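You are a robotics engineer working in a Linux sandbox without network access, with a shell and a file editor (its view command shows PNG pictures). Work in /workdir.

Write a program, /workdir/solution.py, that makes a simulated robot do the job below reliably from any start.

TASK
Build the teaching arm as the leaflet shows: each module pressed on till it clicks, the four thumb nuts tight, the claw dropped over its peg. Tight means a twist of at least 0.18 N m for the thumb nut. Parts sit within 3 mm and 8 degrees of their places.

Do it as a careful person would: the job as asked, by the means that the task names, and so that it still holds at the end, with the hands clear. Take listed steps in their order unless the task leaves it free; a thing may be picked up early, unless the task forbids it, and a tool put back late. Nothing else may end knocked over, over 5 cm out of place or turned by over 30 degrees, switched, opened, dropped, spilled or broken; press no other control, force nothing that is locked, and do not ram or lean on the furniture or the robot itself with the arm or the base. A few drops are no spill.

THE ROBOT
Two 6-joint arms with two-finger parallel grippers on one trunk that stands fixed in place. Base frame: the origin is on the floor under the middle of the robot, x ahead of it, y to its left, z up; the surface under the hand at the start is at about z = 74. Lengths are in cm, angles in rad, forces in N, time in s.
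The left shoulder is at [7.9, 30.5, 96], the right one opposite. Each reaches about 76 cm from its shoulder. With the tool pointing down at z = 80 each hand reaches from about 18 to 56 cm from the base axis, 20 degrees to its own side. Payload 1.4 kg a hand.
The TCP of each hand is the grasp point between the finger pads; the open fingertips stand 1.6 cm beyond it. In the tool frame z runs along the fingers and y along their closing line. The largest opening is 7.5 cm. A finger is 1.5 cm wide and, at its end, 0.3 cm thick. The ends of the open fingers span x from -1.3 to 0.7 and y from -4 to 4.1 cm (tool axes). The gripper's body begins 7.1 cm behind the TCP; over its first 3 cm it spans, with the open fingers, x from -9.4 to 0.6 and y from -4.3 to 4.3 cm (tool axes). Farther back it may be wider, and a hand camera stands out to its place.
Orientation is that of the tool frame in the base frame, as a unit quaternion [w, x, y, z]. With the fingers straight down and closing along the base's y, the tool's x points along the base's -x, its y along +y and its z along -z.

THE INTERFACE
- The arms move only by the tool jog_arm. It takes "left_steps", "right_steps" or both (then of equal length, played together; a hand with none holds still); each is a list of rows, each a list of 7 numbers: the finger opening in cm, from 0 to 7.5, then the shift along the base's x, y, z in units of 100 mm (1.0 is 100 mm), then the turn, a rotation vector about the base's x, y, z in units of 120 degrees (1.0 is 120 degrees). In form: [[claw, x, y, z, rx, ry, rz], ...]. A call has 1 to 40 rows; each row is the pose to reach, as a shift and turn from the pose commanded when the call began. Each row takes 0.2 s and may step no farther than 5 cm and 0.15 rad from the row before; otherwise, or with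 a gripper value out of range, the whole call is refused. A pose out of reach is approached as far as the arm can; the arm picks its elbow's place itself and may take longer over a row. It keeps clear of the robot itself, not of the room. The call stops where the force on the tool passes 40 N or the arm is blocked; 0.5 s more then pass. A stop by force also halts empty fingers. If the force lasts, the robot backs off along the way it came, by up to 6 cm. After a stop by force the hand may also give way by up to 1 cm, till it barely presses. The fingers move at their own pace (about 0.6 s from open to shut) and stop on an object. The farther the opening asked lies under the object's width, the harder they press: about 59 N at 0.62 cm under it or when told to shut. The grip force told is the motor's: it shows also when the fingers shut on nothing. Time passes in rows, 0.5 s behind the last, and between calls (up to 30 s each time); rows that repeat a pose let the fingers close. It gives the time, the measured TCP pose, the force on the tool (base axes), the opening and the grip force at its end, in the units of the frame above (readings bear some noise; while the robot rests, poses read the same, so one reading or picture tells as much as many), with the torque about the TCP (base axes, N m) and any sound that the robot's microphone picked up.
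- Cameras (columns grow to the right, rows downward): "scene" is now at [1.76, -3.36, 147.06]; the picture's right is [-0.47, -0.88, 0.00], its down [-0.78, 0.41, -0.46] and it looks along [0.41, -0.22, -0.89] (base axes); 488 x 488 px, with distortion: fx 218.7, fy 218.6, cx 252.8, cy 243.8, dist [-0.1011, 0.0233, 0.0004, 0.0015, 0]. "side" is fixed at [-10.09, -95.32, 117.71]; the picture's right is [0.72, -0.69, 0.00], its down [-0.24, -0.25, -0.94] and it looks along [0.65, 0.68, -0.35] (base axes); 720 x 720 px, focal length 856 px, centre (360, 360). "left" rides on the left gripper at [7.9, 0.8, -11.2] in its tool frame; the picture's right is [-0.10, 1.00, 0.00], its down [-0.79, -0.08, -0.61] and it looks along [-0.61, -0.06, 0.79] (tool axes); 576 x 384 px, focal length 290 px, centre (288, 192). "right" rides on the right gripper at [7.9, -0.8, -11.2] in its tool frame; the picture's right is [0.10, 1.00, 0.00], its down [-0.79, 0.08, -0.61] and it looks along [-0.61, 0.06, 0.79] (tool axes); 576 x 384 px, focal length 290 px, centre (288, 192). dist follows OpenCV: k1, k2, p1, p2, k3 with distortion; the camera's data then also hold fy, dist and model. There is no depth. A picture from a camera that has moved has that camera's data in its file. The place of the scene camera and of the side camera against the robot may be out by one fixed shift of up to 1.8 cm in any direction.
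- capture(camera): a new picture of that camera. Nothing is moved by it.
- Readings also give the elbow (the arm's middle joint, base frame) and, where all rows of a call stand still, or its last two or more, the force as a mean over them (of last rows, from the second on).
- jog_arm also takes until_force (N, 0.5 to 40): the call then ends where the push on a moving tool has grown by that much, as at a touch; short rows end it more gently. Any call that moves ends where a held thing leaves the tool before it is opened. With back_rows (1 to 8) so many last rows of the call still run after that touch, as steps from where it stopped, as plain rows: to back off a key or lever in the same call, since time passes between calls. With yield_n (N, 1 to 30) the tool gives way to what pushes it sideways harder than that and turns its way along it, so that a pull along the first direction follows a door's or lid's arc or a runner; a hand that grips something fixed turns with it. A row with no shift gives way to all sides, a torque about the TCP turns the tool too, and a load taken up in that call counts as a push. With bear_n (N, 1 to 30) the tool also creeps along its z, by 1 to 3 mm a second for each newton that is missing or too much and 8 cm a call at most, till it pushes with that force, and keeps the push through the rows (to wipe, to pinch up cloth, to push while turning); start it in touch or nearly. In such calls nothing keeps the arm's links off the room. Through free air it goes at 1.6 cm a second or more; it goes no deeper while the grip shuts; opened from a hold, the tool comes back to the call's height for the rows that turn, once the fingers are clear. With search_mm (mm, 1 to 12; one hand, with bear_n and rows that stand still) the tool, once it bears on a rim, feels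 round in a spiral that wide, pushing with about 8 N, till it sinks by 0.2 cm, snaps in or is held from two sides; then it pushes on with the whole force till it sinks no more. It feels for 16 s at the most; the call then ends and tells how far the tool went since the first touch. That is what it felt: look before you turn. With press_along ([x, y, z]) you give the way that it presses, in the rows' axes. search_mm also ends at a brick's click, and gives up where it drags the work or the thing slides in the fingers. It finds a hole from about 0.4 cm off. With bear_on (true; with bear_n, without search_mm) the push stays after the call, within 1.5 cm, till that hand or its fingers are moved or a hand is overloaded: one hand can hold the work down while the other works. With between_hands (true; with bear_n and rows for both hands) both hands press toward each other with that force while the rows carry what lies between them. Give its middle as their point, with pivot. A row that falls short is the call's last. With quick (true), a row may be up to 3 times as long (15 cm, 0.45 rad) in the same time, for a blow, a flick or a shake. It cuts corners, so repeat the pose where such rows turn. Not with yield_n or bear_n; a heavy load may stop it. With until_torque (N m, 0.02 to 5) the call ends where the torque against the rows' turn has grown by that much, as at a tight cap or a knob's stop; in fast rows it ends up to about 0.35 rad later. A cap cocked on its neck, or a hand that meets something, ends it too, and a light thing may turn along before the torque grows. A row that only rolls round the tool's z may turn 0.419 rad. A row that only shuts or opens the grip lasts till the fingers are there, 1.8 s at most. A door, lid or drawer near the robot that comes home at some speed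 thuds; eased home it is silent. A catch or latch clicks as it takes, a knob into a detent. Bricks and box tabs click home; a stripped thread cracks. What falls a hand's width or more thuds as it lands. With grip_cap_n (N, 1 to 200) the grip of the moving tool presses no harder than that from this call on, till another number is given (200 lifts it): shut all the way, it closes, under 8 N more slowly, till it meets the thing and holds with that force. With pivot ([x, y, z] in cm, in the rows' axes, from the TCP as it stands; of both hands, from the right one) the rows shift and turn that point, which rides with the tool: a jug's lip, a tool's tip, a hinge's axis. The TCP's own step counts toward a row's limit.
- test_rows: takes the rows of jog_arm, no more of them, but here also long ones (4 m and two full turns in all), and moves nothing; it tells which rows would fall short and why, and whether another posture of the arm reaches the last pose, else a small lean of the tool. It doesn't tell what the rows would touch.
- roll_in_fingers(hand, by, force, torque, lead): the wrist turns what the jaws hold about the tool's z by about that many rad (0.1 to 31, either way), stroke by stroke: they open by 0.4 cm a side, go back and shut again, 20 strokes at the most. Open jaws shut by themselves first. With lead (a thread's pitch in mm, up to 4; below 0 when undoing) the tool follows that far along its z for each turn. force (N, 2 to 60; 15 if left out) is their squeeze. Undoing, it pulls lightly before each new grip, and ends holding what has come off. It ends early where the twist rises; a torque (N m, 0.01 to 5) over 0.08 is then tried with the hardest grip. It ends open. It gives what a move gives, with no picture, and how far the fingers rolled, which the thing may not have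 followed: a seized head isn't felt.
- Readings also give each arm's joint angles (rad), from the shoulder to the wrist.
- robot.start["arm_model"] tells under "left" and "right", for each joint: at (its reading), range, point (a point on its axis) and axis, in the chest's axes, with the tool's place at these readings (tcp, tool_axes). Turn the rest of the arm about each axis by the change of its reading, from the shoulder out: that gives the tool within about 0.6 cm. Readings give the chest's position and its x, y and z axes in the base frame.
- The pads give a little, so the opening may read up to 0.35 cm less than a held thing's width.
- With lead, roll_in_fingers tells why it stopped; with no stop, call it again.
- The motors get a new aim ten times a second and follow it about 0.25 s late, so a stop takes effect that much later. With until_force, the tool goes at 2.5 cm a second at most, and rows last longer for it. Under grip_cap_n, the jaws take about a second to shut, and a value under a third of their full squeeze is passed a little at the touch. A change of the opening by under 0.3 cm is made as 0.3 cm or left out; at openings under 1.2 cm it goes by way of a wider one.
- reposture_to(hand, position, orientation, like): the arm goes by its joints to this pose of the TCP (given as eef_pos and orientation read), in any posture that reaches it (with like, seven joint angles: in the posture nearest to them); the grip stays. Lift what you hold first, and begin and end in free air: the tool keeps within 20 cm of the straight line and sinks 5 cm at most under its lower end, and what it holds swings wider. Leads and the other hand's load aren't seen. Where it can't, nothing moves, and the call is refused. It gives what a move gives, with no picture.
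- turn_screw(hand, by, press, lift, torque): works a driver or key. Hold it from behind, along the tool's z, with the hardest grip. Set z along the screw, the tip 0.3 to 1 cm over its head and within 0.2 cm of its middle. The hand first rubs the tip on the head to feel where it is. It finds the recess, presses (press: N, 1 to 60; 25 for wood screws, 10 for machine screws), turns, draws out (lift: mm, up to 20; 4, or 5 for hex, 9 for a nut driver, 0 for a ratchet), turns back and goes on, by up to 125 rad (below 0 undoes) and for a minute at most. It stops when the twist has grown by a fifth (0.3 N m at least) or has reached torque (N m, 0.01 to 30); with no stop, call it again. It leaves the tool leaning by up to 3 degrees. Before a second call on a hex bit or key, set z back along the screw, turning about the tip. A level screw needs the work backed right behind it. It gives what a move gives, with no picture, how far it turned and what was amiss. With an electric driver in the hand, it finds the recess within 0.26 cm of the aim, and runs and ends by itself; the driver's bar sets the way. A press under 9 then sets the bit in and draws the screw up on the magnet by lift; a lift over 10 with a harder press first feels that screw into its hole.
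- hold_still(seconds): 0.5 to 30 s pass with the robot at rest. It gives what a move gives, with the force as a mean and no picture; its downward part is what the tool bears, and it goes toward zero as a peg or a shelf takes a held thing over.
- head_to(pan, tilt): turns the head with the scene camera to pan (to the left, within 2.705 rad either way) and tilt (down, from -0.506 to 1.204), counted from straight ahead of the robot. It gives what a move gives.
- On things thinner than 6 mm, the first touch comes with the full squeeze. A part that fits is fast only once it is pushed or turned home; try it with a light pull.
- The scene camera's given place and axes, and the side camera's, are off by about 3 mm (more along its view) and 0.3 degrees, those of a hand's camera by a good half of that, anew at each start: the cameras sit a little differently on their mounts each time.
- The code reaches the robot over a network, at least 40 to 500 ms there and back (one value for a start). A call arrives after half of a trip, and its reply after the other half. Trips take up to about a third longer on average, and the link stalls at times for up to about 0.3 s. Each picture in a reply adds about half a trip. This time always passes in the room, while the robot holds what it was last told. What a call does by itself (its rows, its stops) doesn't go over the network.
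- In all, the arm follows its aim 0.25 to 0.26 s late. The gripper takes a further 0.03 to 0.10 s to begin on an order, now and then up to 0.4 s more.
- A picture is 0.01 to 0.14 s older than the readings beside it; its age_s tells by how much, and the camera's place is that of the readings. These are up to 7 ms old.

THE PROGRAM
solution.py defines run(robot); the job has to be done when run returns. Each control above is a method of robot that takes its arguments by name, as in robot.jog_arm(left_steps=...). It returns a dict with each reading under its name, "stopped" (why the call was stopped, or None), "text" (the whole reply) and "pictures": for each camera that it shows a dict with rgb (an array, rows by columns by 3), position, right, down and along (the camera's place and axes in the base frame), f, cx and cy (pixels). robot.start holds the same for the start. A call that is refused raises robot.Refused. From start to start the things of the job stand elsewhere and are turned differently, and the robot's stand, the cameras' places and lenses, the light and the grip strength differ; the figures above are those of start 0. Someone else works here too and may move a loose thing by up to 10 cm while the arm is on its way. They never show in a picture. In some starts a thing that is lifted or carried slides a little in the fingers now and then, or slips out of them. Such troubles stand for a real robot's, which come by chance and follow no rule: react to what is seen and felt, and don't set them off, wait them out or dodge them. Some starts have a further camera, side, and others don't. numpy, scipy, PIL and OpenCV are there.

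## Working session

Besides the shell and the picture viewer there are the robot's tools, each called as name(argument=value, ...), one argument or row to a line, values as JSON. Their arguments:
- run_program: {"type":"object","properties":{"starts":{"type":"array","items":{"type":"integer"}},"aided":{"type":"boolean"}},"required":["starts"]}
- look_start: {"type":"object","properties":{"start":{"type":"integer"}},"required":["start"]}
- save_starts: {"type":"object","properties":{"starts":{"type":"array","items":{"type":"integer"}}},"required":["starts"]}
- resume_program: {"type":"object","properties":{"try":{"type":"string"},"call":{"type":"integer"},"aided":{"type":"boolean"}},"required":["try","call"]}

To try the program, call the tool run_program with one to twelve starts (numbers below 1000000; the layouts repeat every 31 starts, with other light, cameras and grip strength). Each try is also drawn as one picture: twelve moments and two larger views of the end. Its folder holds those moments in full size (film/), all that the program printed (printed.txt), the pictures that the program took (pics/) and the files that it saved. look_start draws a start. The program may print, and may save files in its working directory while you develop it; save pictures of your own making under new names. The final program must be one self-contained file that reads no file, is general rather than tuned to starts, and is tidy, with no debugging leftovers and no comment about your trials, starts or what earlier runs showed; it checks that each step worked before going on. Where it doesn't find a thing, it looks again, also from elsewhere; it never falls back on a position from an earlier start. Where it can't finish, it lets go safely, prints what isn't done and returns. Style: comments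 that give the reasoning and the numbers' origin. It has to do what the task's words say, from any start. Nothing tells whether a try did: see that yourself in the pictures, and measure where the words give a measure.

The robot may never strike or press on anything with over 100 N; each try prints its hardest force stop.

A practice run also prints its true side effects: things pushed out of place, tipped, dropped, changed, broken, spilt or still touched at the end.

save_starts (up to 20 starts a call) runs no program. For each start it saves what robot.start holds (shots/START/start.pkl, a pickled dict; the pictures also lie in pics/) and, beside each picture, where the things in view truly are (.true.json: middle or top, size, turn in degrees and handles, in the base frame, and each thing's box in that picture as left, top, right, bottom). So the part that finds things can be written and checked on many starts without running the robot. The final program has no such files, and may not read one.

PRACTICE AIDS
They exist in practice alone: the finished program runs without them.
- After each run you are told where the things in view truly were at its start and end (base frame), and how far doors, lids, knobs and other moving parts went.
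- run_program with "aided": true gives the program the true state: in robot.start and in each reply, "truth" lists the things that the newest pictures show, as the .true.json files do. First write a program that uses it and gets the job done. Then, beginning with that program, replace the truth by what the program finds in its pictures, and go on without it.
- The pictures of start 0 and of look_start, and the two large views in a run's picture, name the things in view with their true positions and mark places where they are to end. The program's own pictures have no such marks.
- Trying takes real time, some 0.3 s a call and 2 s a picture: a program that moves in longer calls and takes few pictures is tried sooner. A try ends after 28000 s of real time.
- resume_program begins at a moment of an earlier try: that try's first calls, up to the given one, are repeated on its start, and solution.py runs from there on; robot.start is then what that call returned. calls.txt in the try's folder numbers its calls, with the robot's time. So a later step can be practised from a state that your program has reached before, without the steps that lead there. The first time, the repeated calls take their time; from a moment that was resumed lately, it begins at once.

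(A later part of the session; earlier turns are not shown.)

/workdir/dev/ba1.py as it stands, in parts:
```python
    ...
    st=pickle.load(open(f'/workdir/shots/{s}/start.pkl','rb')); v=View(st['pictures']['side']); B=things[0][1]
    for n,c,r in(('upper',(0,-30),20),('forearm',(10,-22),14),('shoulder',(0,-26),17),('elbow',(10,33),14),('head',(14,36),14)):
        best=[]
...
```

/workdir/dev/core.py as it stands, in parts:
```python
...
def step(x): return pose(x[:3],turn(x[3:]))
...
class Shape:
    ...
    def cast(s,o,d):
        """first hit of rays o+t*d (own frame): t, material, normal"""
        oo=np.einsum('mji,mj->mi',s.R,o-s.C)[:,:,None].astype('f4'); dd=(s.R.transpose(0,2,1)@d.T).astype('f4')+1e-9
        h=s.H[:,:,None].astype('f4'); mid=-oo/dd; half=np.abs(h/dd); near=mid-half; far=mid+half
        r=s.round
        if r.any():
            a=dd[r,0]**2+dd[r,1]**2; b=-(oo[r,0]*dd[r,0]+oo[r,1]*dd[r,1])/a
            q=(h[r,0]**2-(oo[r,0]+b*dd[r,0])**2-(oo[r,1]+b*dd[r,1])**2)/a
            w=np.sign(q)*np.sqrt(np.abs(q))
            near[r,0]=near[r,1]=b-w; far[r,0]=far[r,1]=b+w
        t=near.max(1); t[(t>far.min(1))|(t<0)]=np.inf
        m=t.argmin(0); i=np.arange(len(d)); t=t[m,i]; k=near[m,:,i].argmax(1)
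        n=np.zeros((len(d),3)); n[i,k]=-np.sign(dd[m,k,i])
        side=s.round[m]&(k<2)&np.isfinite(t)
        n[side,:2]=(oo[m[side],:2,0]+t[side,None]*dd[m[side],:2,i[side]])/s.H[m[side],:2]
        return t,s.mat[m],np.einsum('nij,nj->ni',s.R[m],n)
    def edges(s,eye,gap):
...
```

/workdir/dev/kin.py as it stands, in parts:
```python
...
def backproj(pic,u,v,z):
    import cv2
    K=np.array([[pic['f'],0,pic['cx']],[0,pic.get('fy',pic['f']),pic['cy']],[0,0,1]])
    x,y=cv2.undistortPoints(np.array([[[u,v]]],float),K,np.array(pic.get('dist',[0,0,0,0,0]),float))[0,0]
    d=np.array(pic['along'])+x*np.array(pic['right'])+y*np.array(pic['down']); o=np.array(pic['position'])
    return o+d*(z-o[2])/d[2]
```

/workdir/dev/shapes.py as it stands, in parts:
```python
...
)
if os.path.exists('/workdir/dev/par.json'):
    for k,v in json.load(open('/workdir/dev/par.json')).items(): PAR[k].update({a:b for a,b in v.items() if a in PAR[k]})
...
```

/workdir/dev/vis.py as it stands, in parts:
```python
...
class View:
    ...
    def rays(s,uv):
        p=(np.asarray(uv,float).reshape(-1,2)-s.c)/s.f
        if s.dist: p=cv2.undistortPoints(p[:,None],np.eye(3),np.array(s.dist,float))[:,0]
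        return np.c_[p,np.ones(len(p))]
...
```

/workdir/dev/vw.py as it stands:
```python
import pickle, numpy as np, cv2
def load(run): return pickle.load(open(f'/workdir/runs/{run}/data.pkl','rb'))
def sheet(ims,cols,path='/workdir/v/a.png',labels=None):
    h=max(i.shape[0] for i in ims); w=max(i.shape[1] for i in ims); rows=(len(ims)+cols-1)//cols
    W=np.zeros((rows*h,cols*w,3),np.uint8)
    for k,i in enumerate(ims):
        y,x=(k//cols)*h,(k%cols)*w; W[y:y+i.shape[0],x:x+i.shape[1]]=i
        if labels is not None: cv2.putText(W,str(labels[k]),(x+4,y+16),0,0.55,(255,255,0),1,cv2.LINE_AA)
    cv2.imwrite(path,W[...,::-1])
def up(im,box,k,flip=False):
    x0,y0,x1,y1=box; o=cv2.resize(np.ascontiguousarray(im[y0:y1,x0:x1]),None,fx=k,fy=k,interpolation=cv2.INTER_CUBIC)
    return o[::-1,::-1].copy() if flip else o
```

View /workdir/v/a.png

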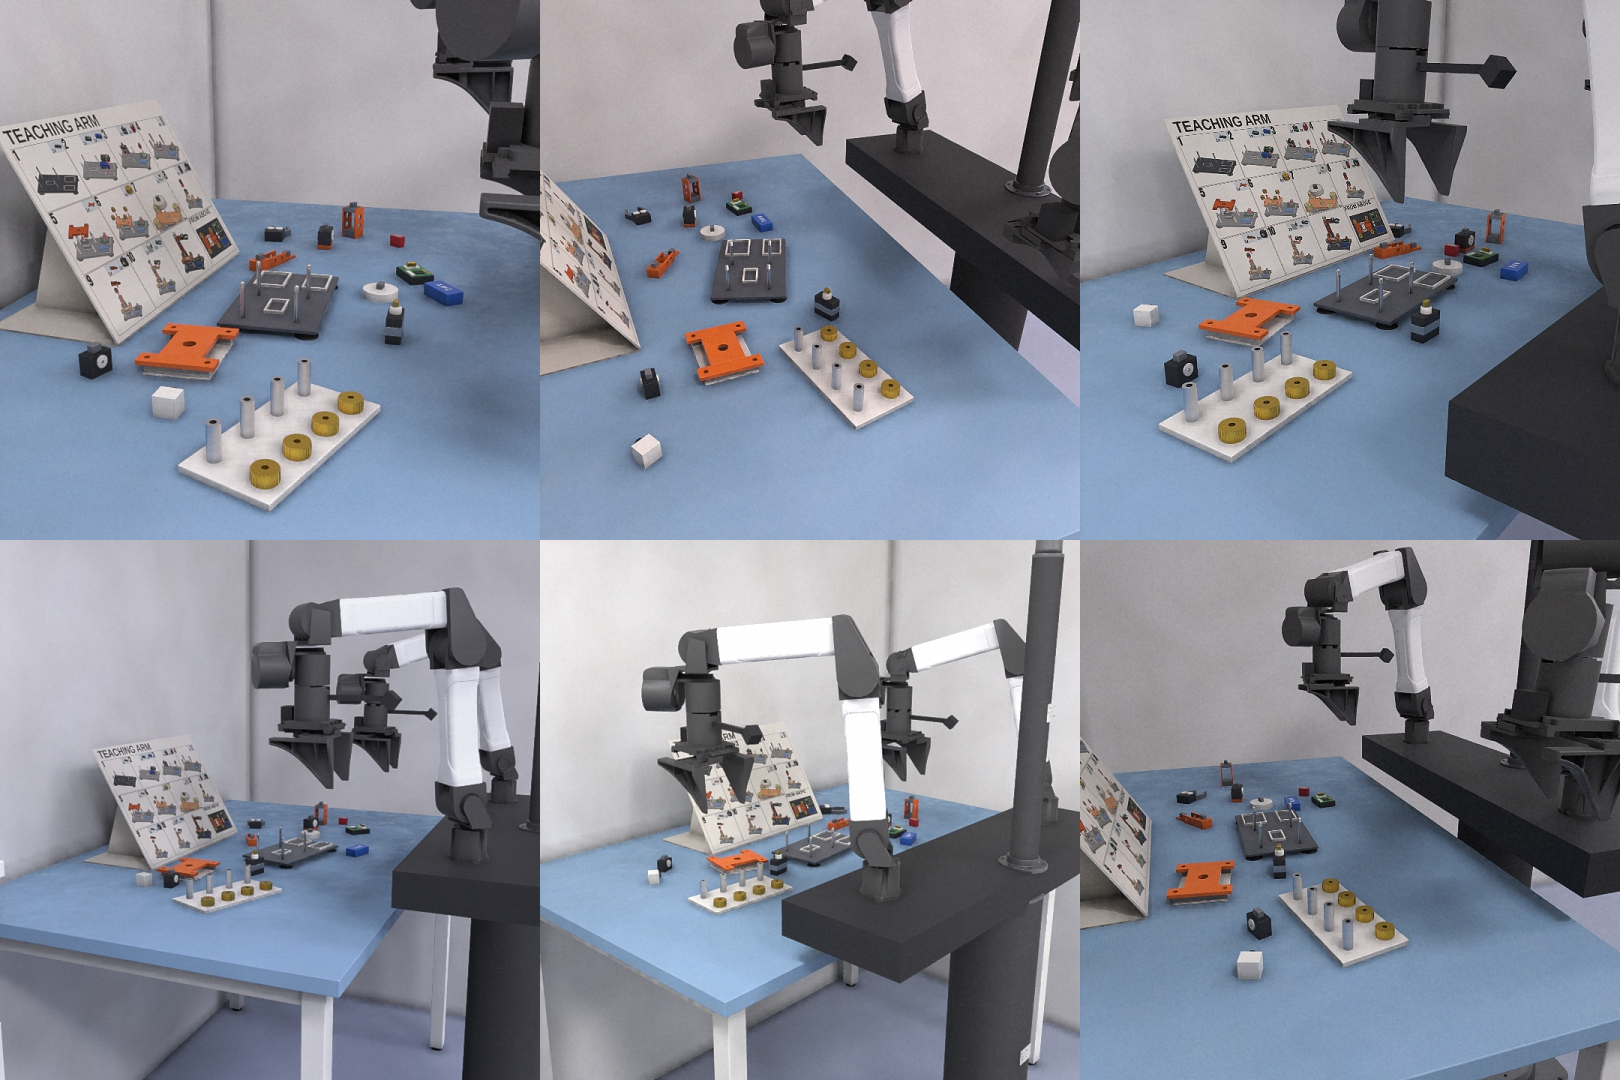

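```bash
mkdir -p /workdir/src; cd /workdir/src
cat > a_geometry.py <<'E'
import itertools

import cv2
import numpy as np
from scipy.spatial import ConvexHull

DEG = np.pi / 180
UP = np.array([0., 0., 1.])
TABLE_Z = 74.0


# ---------------------------------------------------------------- geometry

def unit(v):
    return v / (np.linalg.norm(v, axis=-1, keepdims=True) + 1e-12)


def cross_matrix(v):
    return np.array([[0, -v[2], v[1]], [v[2], 0, -v[0]], [-v[1], v[0], 0]])


def turn(vector):
    return cv2.Rodrigues(np.array(vector, float))[0]


def turn_of(rotation):
    return cv2.Rodrigues(np.ascontiguousarray(rotation, float))[0].ravel()


def about(axis, angle):
    """Rotations about one coordinate axis, for an angle or an array of them."""
    i, j = (axis + 1) % 3, (axis + 2) % 3
    R = np.zeros(np.shape(angle) + (3, 3))
    R[..., axis, axis] = 1
    R[..., i, i] = R[..., j, j] = np.cos(angle)
    R[..., j, i] = np.sin(angle)
    R[..., i, j] = -np.sin(angle)
    return R


def pose(place=(0, 0, 0), R=None, yaw=0.):
    """A 4 x 4 pose; places and rotations may be stacked."""
    R = about(2, yaw) if R is None else R
    T = np.zeros(np.broadcast_shapes(np.shape(place)[:-1], R.shape[:-2]) + (4, 4))
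    T[..., :3, :3], T[..., :3, 3], T[..., 3, 3] = R, place, 1
    return T


def inv(T):
    return np.linalg.inv(T)


def move(T, points):
    return np.asarray(points, float) @ T[:3, :3].T + T[:3, 3]


def move_each(poses, points):
    return points @ poses[:, :3, :3].transpose(0, 2, 1) + poses[:, None, :3, 3]


def nudged(T, step):
    """T shifted by step[:3] and turned about its own origin by step[3:] (outer axes)."""
    return pose(T[:3, 3] + step[:3], turn(step[3:]) @ T[:3, :3])


def step_between(A, B):
    return np.r_[B[:3, 3] - A[:3, 3], turn_of(B[:3, :3] @ A[:3, :3].T)]


def raised(T, height):
    return pose(UP * height) @ T


def yaw_of(T):
    return np.arctan2(T[1, 0], T[0, 0])


def lean_of(T):
    return np.arccos(np.clip(T[2, 2], -1, 1))


def nearest_rotation(M):
    U, _, V = np.linalg.svd(M)
    return U @ V


# ---------------------------------------------------------------- solids

(ANY, TABLE, BLACK, SLATE, GREY, WHITE, ORANGE, GOLD, GREEN, RED, BLUE, ALU, STEEL,
 FINGER) = range(14)
CUBE = np.array(list(itertools.product((-1., 1.), repeat=3)))
SIDES = (-1, 1)


def span(middle, length):
    return middle - length / 2, middle + length / 2


def box(colour, x, y, z, yaw=0.):
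    """Each extent is a (from, to) pair, or a length that is centred on the origin."""
    ends = np.array([span(0, e) if np.isscalar(e) else e for e in (x, y, z)], float)
    return ends.mean(1), (ends[:, 1] - ends[:, 0]) / 2, about(2, yaw), False, colour


def rod(colour, diameter, x, y, z):
    """A cylinder along the axis whose extent is a (from, to) pair."""
    axis = [np.isscalar(e) for e in (x, y, z)].index(False)
    start, end = (x, y, z)[axis]
    half = np.array([diameter, diameter, abs(end - start)]) / 2
    middle = np.array([np.mean(e) for e in (x, y, z)])
    return middle, half, np.roll(np.eye(3), axis + 1, 0), True, colour


class Shape:
    """A union of coloured boxes and cylinders."""

    def __init__(self, solids):
        self.solids = solids
        self.centre, self.half, self.axes, self.round, self.colour = map(np.array, zip(*solids))
        corners = CUBE * self.half[:, None] @ self.axes.transpose(0, 2, 1) + self.centre[:, None]
        self.low, self.high = corners.min((0, 1)), corners.max((0, 1))
        self.middle = (self.low + self.high) / 2
        self.radius = np.linalg.norm(self.high - self.low) / 2
        self._skin = None

    def placed(self, T):
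        return [(move(T, c), h, T[:3, :3] @ R, *rest) for c, h, R, *rest in self.solids]

    def distance(self, points):
        """Signed distance of the points from the surface."""
        local = (points - self.centre[:, None]) @ self.axes
        radial = np.linalg.norm(local[self.round, :, :2], axis=2)
        local[self.round, :, 0] = radial
        local[self.round, :, 1] = 0
        beyond = np.abs(local) - self.half[:, None]
        return (np.linalg.norm(np.maximum(beyond, 0), axis=2) + np.minimum(beyond.max(2), 0)).min(0)

    def cast(self, eye, rays):
        """Ray parameter, colour and normal at the first hit of each ray."""
        o = np.einsum('mji,mj->mi', self.axes, eye - self.centre)[:, :, None].astype('f4')
        d = (self.axes.transpose(0, 2, 1) @ rays.T).astype('f4') + 1e-9
        half = self.half[:, :, None].astype('f4')
        middle, width = -o / d, np.abs(half / d)
        near, far = middle - width, middle + width
        r = self.round
        if r.any():
            a = d[r, 0] ** 2 + d[r, 1] ** 2
            b = -(o[r, 0] * d[r, 0] + o[r, 1] * d[r, 1]) / a
            c = (half[r, 0] ** 2 - (o[r, 0] + b * d[r, 0]) ** 2 - (o[r, 1] + b * d[r, 1]) ** 2) / a
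            root = np.sign(c) * np.sqrt(np.abs(c))
            near[r, 0] = near[r, 1] = b - root
            far[r, 0] = far[r, 1] = b + root
        t = near.max(1)
        t[(t > far.min(1)) | (t < 0)] = np.inf
        solid, ray = t.argmin(0), np.arange(len(rays))
        t, face = t[solid, ray], near[solid, :, ray].argmax(1)
        normal = np.zeros((len(rays), 3))
        normal[ray, face] = -np.sign(d[solid, face, ray])
        wall = r[solid] & (face < 2) & np.isfinite(t)
        s = solid[wall]
        normal[wall, :2] = unit(o[s, :2, 0] + t[wall, None] * d[s, :2, ray[wall]])
        return t, self.colour[solid], np.einsum('nij,nj->ni', self.axes[solid], normal)

    def outline(self, eye, spacing):
        """Points and directions along the edges and rims that face the eye."""
        points, directions, owners = [], [], []
        for k, (centre, half, axes, is_round, _) in enumerate(self.solids):
            e = axes.T @ (eye - centre)
            found, lines = [], []
            if is_round:
                count = max(8, int(2 * np.pi * half[0] / spacing))
                ring = about(2, np.arange(count) * 2 * np.pi / count)
                for end in SIDES:
                    seen = (end * e[2] > half[2]) | (ring[:, :, 0] @ e > half[0])
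                    if half[2] > .03 or end * e[2] > 0:
                        found.append((ring[seen, :, 0] + end * UP, ring[seen, :, 1]))
                off_axis = np.hypot(e[0], e[1])
                if off_axis > 1.05 * half[0]:
                    for side in SIDES:
                        angle = np.arctan2(e[1], e[0]) + side * np.arccos(half[0] / off_axis)
                        lines.append((2, about(2, angle)[:, 0]))
            else:
                for axis, a, b in itertools.product(range(3), SIDES, SIDES):
                    i, j = (axis + 1) % 3, (axis + 2) % 3
                    doubled = (half[i] < .03 and a * e[i] < 0) or (half[j] < .03 and b * e[j] < 0)
                    if (a * e[i] > half[i] or b * e[j] > half[j]) and not doubled:
                        lines.append((axis, np.roll([0., a, b], axis)))
            for axis, through in lines:
                count = int(2 * half[axis] / spacing + .5)
                along = np.tile(np.eye(3)[axis], (count, 1))
                found.append((through + along * (2 * np.arange(count)[:, None] + 1 - count)
                              / max(count, 1), along))
            for spots, along in found:
                points.append(centre + spots * half @ axes.T)
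                directions.append(along @ axes.T)
                owners += [k] * len(spots)
        self.owners = np.array(owners)
        return np.vstack(points), np.vstack(directions)

    def skin(self):
        """Points on the outer surface: places, normals, colours and the area of each."""
        if self._skin is None:
            spacing = .16 * self.radius ** .85
            patches = []
            for centre, half, axes, is_round, colour in self.solids:
                ticks = [np.linspace(-1, 1, n) * (h - .08) if n > 1 else np.zeros(1)
                         for h, n in zip(half, (2 * half / spacing + 1).astype(int))]
                faces = []
                for axis, side in itertools.product([2] if is_round else range(3), SIDES):
                    grid = [[side * half[i]] if i == axis else ticks[i] for i in range(3)]
                    spots = np.array(list(itertools.product(*grid)))
                    area = 4 * half.prod() / half[axis] / len(spots)
                    if is_round:
                        spots = spots[np.hypot(spots[:, 0], spots[:, 1]) < half[0]]
                    faces.append((spots, side * np.eye(3)[axis], area))
                count = max(6, 3 * len(ticks[0])) if is_round else 0
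                for out in about(2, np.arange(count) * 2 * np.pi / max(count, 1))[:, :, 0]:
                    faces.append((out * half[0] + np.outer(ticks[2], UP), out,
                                  4 * np.pi * half[0] * half[2] / count / len(ticks[2])))
                for spots, normal, area in faces:
                    patches += [(centre + axes @ s, axes @ normal, colour, area) for s in spots]
            places, normals, colours, areas = map(np.array, zip(*patches))
            outer = self.distance(places + .05 * normals) > .03
            self._skin = places[outer], normals[outer], colours[outer], areas[outer]
        return self._skin


class Wedge:
    """A stretch of a finger: the convex hull of two rectangular sections."""

    def __init__(self, first, second):
        self.ends = np.array([first, second], float)
        corners = self.ends.reshape(-1, 3)
        self.planes = np.unique(ConvexHull(corners).equations.round(6), axis=0)
        self.middle = corners.mean(0)
        self.radius = np.linalg.norm(corners - self.middle, axis=1).max()

    def cast(self, eye, rays):
        slope = rays @ self.planes[:, :3].T + 1e-12
        t = -(self.planes[:, :3] @ eye + self.planes[:, 3]) / slope
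        near = np.where(slope < 0, t, -np.inf)
        face, far = near.argmax(1), np.where(slope > 0, t, np.inf).min(1)
        t = near.max(1)
        t[(t > far) | (t < 0)] = np.inf
        return t, np.full(len(rays), FINGER), self.planes[face, :3]


def cast(items, rays, table):
    """Depth, colour, normal and item index that each ray meets (all in camera axes)."""
    depth = (table[:3, 2] @ table[:3, 3]) / (rays @ table[:3, 2] + 1e-12)
    depth[depth < 0] = np.inf
    colour = np.where(depth < 200, TABLE, ANY)
    normal = np.tile(table[:3, 2], (len(rays), 1))
    item = np.full(len(rays), -1)
    heading = unit(rays)
    for k, (shape, T) in enumerate(items):
        middle = move(T, shape.middle)
        along = heading @ middle
        near = (middle @ middle - along ** 2 < shape.radius ** 2) & (along > -shape.radius)
        if near.any():
            i = np.flatnonzero(near)
            t, c, n = shape.cast(-T[:3, 3] @ T[:3, :3], rays[i] @ T[:3, :3])
            hit = np.isfinite(t) & (t < depth[i] + 1e-3)
            i = i[hit]
            depth[i], colour[i], normal[i], item[i] = t[hit], c[hit], n[hit] @ T[:3, :3].T, k
    return depth, colour, normal, item
E
cat > /workdir/dev/t1.py <<'E'
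import sys,pickle; sys.path.insert(0,'/workdir/src')
from a_geometry import *
np.set_printoptions(precision=3,suppress=True,linewidth=200)
DOWN=np.diag([-1.,1,-1])
for s in (0,3,7,11):
  st=pickle.load(open(f'/workdir/shots/{s}/start.pkl','rb'))
  for h in('left','right'):
    m=st['arm_model'][h]; J=[0,1,3,4,5,6]; q=np.array(m['at'])[J]; P=np.array(m['point'])[J]; A=np.array(m['axis'])[J]; R0=nearest_rotation(np.array(m['tool_axes']).T)
    W=P[4]+A[4]*((P[5]-P[4])@A[4]); rad=about(2,q[0])[:,0]; lat=about(2,q[0])[:,1]
    pts=np.array([P[0],P[1],P[2],P[3],W]); c=np.diff(pts@UP+1j*pts@rad)*np.exp(-1j*np.r_[0,np.cumsum(q[1:4])])
    R=about(2,q[0])@about(1,q[1:4].sum()-np.pi)@about(0,np.pi/2-q[4])@about(2,-q[5])@DOWN
    pic=st['pictures'][h]; C=pose(pic['position'],nearest_rotation(np.array([pic['right'],pic['down'],pic['along']]).T)); M=inv(pose(np.array(m['tcp'])+[0,0,96],R0))@C
    print(c,(pts-P[0])@lat,R0.T@(m['tcp']-W),turn_of(R.T@R0)/DEG,M[:3,3],turn_of(M[:3,:3])/DEG)
E
python /workdir/dev/t1.py
```

```text
[ 4.09 +1.719j 26.356-0.417j 21.129-4.845j  7.395-0.007j] [ 0.     1.025  2.525 15.426 15.398] [ 4.403 -0.003 16.632] [-0.496 -0.002 -0.978] [  8.001   0.807 -11.234] [-28.528 -31.374  91.804]
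[ 4.09 +1.996j 26.397+0.008j 24.492-6.j     7.398-0.001j] [ 0.     0.002  0.007  0.004 -0.001] [ 4.397  0.002 16.63 ] [-0.006  0.009 -0.002] [  7.956  -0.808 -11.274] [-30.648 -27.744  81.133]
[ 4.09 +0.722j 26.298-1.326j  9.329-0.724j  7.403-0.04j ] [ 0.     1.865  3.817 27.24  27.18 ] [ 4.408 -0.005 16.627] [ 0.023  0.001 -0.991] [  7.799   0.805 -11.244] [-28.507 -31.359  91.76 ]
[ 4.09 +1.998j 26.405+0.007j 24.495-5.992j  7.399-0.002j] [0.    0.005 0.003 0.003 0.006] [ 4.405 -0.001 16.628] [ 0.001 -0.004 -0.001] [  7.852  -0.742 -11.27 ] [-30.607 -27.729  81.105]
[ 4.09 +0.757j 26.3  -1.3j    9.116-2.682j  7.398-0.043j] [ 0.     1.848  3.79  27.156 27.102] [ 4.401 -0.002 16.638] [-0.405  0.001 -1.113] [  7.852   0.686 -11.242] [-28.394 -31.303  91.82 ]
[ 4.09 +1.996j 26.403+0.008j 24.494-6.004j  7.407-0.001j] [0.    0.006 0.004 0.008 0.001] [ 4.403 -0.004 16.627] [-0.001 -0.003  0.004] [  7.865  -0.803 -11.266] [-30.516 -27.661  81.149]
[ 4.09 +1.725j 26.353-0.431j 21.266-4.775j  7.394-0.004j] [ 0.     1.009  2.59  15.305 15.268] [ 4.403  0.003 16.637] [-0.686 -0.002 -1.136] [  7.838   0.885 -11.248] [-28.448 -31.319  91.753]
[ 4.09 +2.002j 26.399-0.006j 24.505-6.002j  7.396+0.004j] [ 0.     0.001 -0.     0.002  0.003] [ 4.398 -0.002 16.635] [ 0.003 -0.007 -0.007] [  7.931  -0.719 -11.275] [-30.572 -27.681  81.098]
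```

```bash
cd /workdir/src
cat > b_shapes.py <<'E'


# ---------------------------------------------------------------- the kit's shapes
import json
PAR = json.load(open('/workdir/dev/par.json'))


class NS:
    def __init__(self, d):
        self.__dict__.update(d)


def seat(x, y, length, width, w, z):
    return ([box(WHITE, span(x, length), span(y + s * (width - w) / 2, w), z) for s in SIDES]
            + [box(WHITE, span(x + s * (length - w) / 2, w), span(y, width), z) for s in SIDES])


def build(name, par=None):
    p = NS(par or PAR[name]); S = SIDES
    if name == 'base':
        o = [box(SLATE, p.lx, p.ly, (p.z - p.th, p.z))]
        for x in (p.sx0, p.sx1):
            for s in S: o += [rod(STEEL, p.sd, x, s * p.sy, (p.z, p.tz)), rod(ALU, p.sd, x, s * p.sy, (p.tz, p.sz))]
        o += seat(p.vx, 0, p.vlx, p.vly, p.fw, (p.z, p.fz)) + seat(p.bx, p.by, p.blx, p.bly, p.fw, (p.z, p.fz)) + seat(p.cx, p.cy, p.clx, p.cly, p.fw, (p.z, p.fz))
        o += [rod(BLACK, p.ud, a * p.ux, b * p.uy, (0, .15)) for a in S for b in S]
    if name == 'battery': o = [box(BLUE, p.lx, p.ly, (0, p.z))]
    if name == 'board': o = [box(BLACK, p.lx, p.ly, (0, p.z)), box(GREEN, p.gx, p.gy, (p.z, p.gz)), box(WHITE, span(p.hx, p.hlx), p.hly, (p.gz, p.hz)), box(GOLD, span(p.hx, p.plx), p.ply, (p.hz, p.pz)), box(BLACK, span(p.chx, p.chl), span(p.chy, p.chl), (p.gz, p.chz)), box(WHITE, span(p.wx, p.wlx), span(p.wy, p.wly), (p.gz, p.wz))]
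    if name == 'radio': o = [box(RED, p.lx, p.ly, (0, p.z)), box(ALU, p.mx, p.my, (p.z, p.z + .04))]
    if name == 'servo': o = [box(BLACK, p.lx, p.ly, (0, p.b0)), box(STEEL, p.lx, p.ly, (p.b0, p.b1)), box(BLACK, p.lx, p.ly, (p.b1, p.z)), rod(WHITE, p.cd, 0, 0, (p.z, p.cz)), box(GOLD, p.px, p.py, (p.cz, p.pz))]
    if name == 'spacer': o = [rod(ALU, p.d, 0, 0, (0, p.z)), rod(BLACK, p.hd, 0, 0, (-.01, p.z + .01))]
    if name == 'nut': o = [rod(GOLD, p.d, 0, 0, (0, p.z)), rod(ANY, p.hd, 0, 0, (-.01, p.z + .01))]
    if name == 'deck':
        o = [box(ORANGE, p.lx - .1, p.wy, (0, p.z))] + [box(ORANGE, span(s * (p.lx - p.ew) / 2, p.ew), p.ly, (0, p.z)) for s in S]
        o += [rod(ANY, p.hd, a * p.hx, b * p.hy, (p.z - .01, p.z + .01)) for a in S for b in S] + [rod(ANY, p.cd, 0, 0, (p.z - .01, p.z + .01))]
    if name in ('stand', 'tray'): o = [box(WHITE, p.lx, p.ly, (0, p.z))]
    if name == 'disc': o = [rod(WHITE, p.d, 0, 0, (0, p.z)), box(GREY, p.px, p.py, (p.z, p.pz))]
    if name == 'shoulder': o = [box(ORANGE, p.ox, p.oy, (0, p.oz)), box(BLACK, p.lx, p.ly, (p.oz, p.z)), box(GREY, p.px, p.py, (p.z, p.pz)), rod(WHITE, p.hd, 0, (-p.ly / 2 - p.ht, p.ly / 2 + p.ht), p.hz)]
    if name == 'elbow': o = [box(BLACK, p.lx, p.ly, (0, p.z)), box(GREY, p.px, p.py, (p.z, p.pz)), rod(WHITE, p.hd, 0, (-p.ly / 2 - p.ht, p.ly / 2 + p.ht), p.hz)]
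    if name == 'upper':
        o = [box(ORANGE, p.lx, span(s * (p.ly - p.t) / 2, p.t), (0, p.z)) for s in S] + [box(SLATE, p.ix, p.ly - 2 * p.t, (0, p.b)), box(GREY, p.ix, p.ly - 2 * p.t, (p.t0, p.z)), box(GREY, p.px, p.py, (p.z, p.pz))]
        o += [rod(ANY, p.hd, 0, span(s * (p.ly - p.t) / 2, p.t + .02), z) for s in S for z in (p.h0, p.h1)]
    if name == 'forearm':
        o = [box(ORANGE, (p.x0, p.x1), p.ly, (0, p.z))] + [box(ORANGE, (p.x1, p.x2), span(s * (p.ly - p.t) / 2, p.t), (0, p.z)) for s in S] + [box(ORANGE, (p.x1, p.x3), p.fy, (0, p.fz)), box(GREY, p.px, p.py, (p.z, p.pz)), box(GREY, span(p.qx, p.qlx), p.qly, (p.fz, p.qz))]
    if name == 'head': o = [box(WHITE, p.lx, p.ly, (0, p.z)), rod(BLACK, p.hd, (p.lx / 2, p.lx / 2 + p.ht), 0, p.hz)]
    if name == 'claw':
        o = [box(BLACK, p.lx, p.ly, (0, p.z))] + [rod(WHITE, p.gd, p.gx, s * p.gy, (p.z, p.gz)) for s in S]
        for s in S:
            for (x0, y0), (x1, y1) in (((p.ax, p.ay), (p.bx, p.by)), ((p.bx, p.by), (p.cx, p.cy))):
                o.append(box(GREY, span((x0 + x1) / 2, np.hypot(x1 - x0, y1 - y0)), span(s * (y0 + y1) / 2, p.t), (p.z0, p.z1), s * np.arctan2(y1 - y0, x1 - x0)))
    if name == 'leaflet':
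        sheet = Shape([box(WHITE, (0, p.h), p.w, (-p.t, 0)), box(ANY, (p.m, p.h - p.m), p.w - 2 * p.m, (0, .02))])
        o = sheet.placed(pose((0, 0, p.z), about(1, -p.a))) + [box(WHITE, (0.5, p.fx), p.fy, (0, .2))]
    return Shape(o)


SHAPES = {name: build(name) for name in PAR}
E
cat > /workdir/dev/leaf.py <<'E'
import sys,pickle; sys.path.insert(0,'/workdir/dev')
from vw import *
ims=[]
for s in (0,21,26):
    st=pickle.load(open(f'/workdir/shots/{s}/start.pkl','rb'))
    ims.append(st['pictures']['side']['rgb'])
sheet([up(ims[1],(100,290,360,510),3),up(ims[2],(150,230,410,450),3)],2)
E
python /workdir/dev/leaf.py
```

```text
(no output)
```

View /workdir/v/a.png

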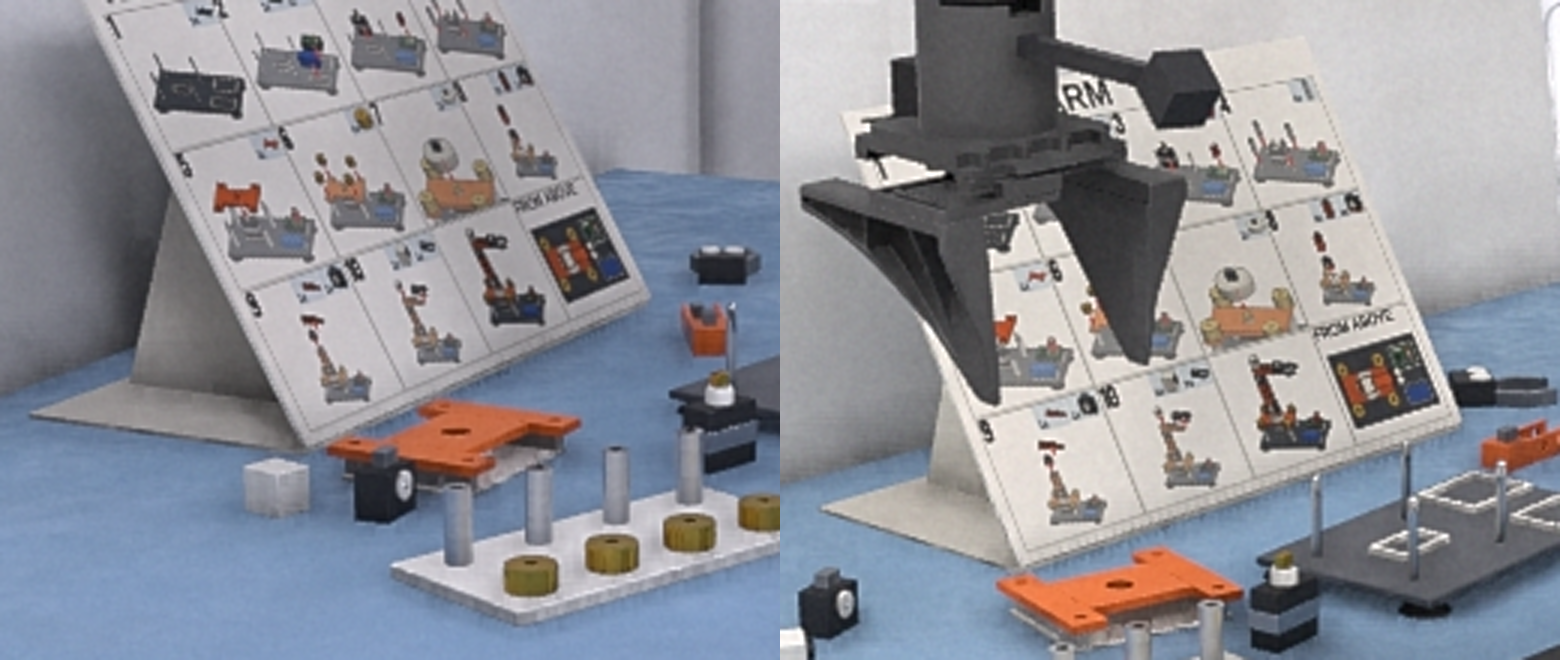

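```bash
cd /workdir/dev; python -c "
from kin import *
import json
for s,LL,LR,UL in((0,(372,365),(601,466),(447,171)),(21,(100+305/3,290+447/3),(100+648/3,290+298/3),(540/540*(92)/.75,(745-540)/.75))):
    p=pickle.load(open(f'/workdir/shots/{s}/start.pkl','rb'))['pictures']['side']
    a=backproj(p,*LL,74.2); b=backproj(p,*LR,74.2); print(a,b,np.linalg.norm(a-b),json.load(open(f'/workdir/shots/{s}/pics/000_left.true.json'))['things'][0]['centre'])
    for z in (96,98,100,102): c=backproj(p,*UL,z); print(z,c-a,(c-a)@(b-a)/np.linalg.norm(a-b))
P=json.load(open('par.json')); P['leaflet']=dict(h=30.,w=42.,t=.4,m=.8,z=.3,a=1.0,fx=16.,fy=42.); json.dump(P,open('par.json','w'))
"
```

```text
[ 71.4321915  -12.55398581  74.2       ] [ 67.44953044 -52.59926806  74.2       ] 40.242840594840956 [47.9, -25.8, 77.2]
96 [40.15114618 21.42673399 21.8       ] -25.29513328293409
98 [28.94217909 11.82813904 23.8       ] -14.634356004745918
100 [17.73321201  2.22954409 25.8       ] -3.973578726557746
102 [ 6.52424493 -7.36905086 27.8       ] 6.687198551630425
[78.8773946  18.26510326 74.2       ] [ 77.24747284 -24.64746924  74.2       ] 42.943515507806836 [51.6, -2.1, 77.2]
96 [ 51.01194244 -49.40286925  21.8       ] 47.43111293326404
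98 [ 39.4722033  -33.63315659  23.8       ] 32.11075412737573
100 [ 27.93246417 -17.86344393  25.8       ] 16.790395321487445
102 [16.39272503 -2.09373127 27.8       ] 1.4700365155991626
```

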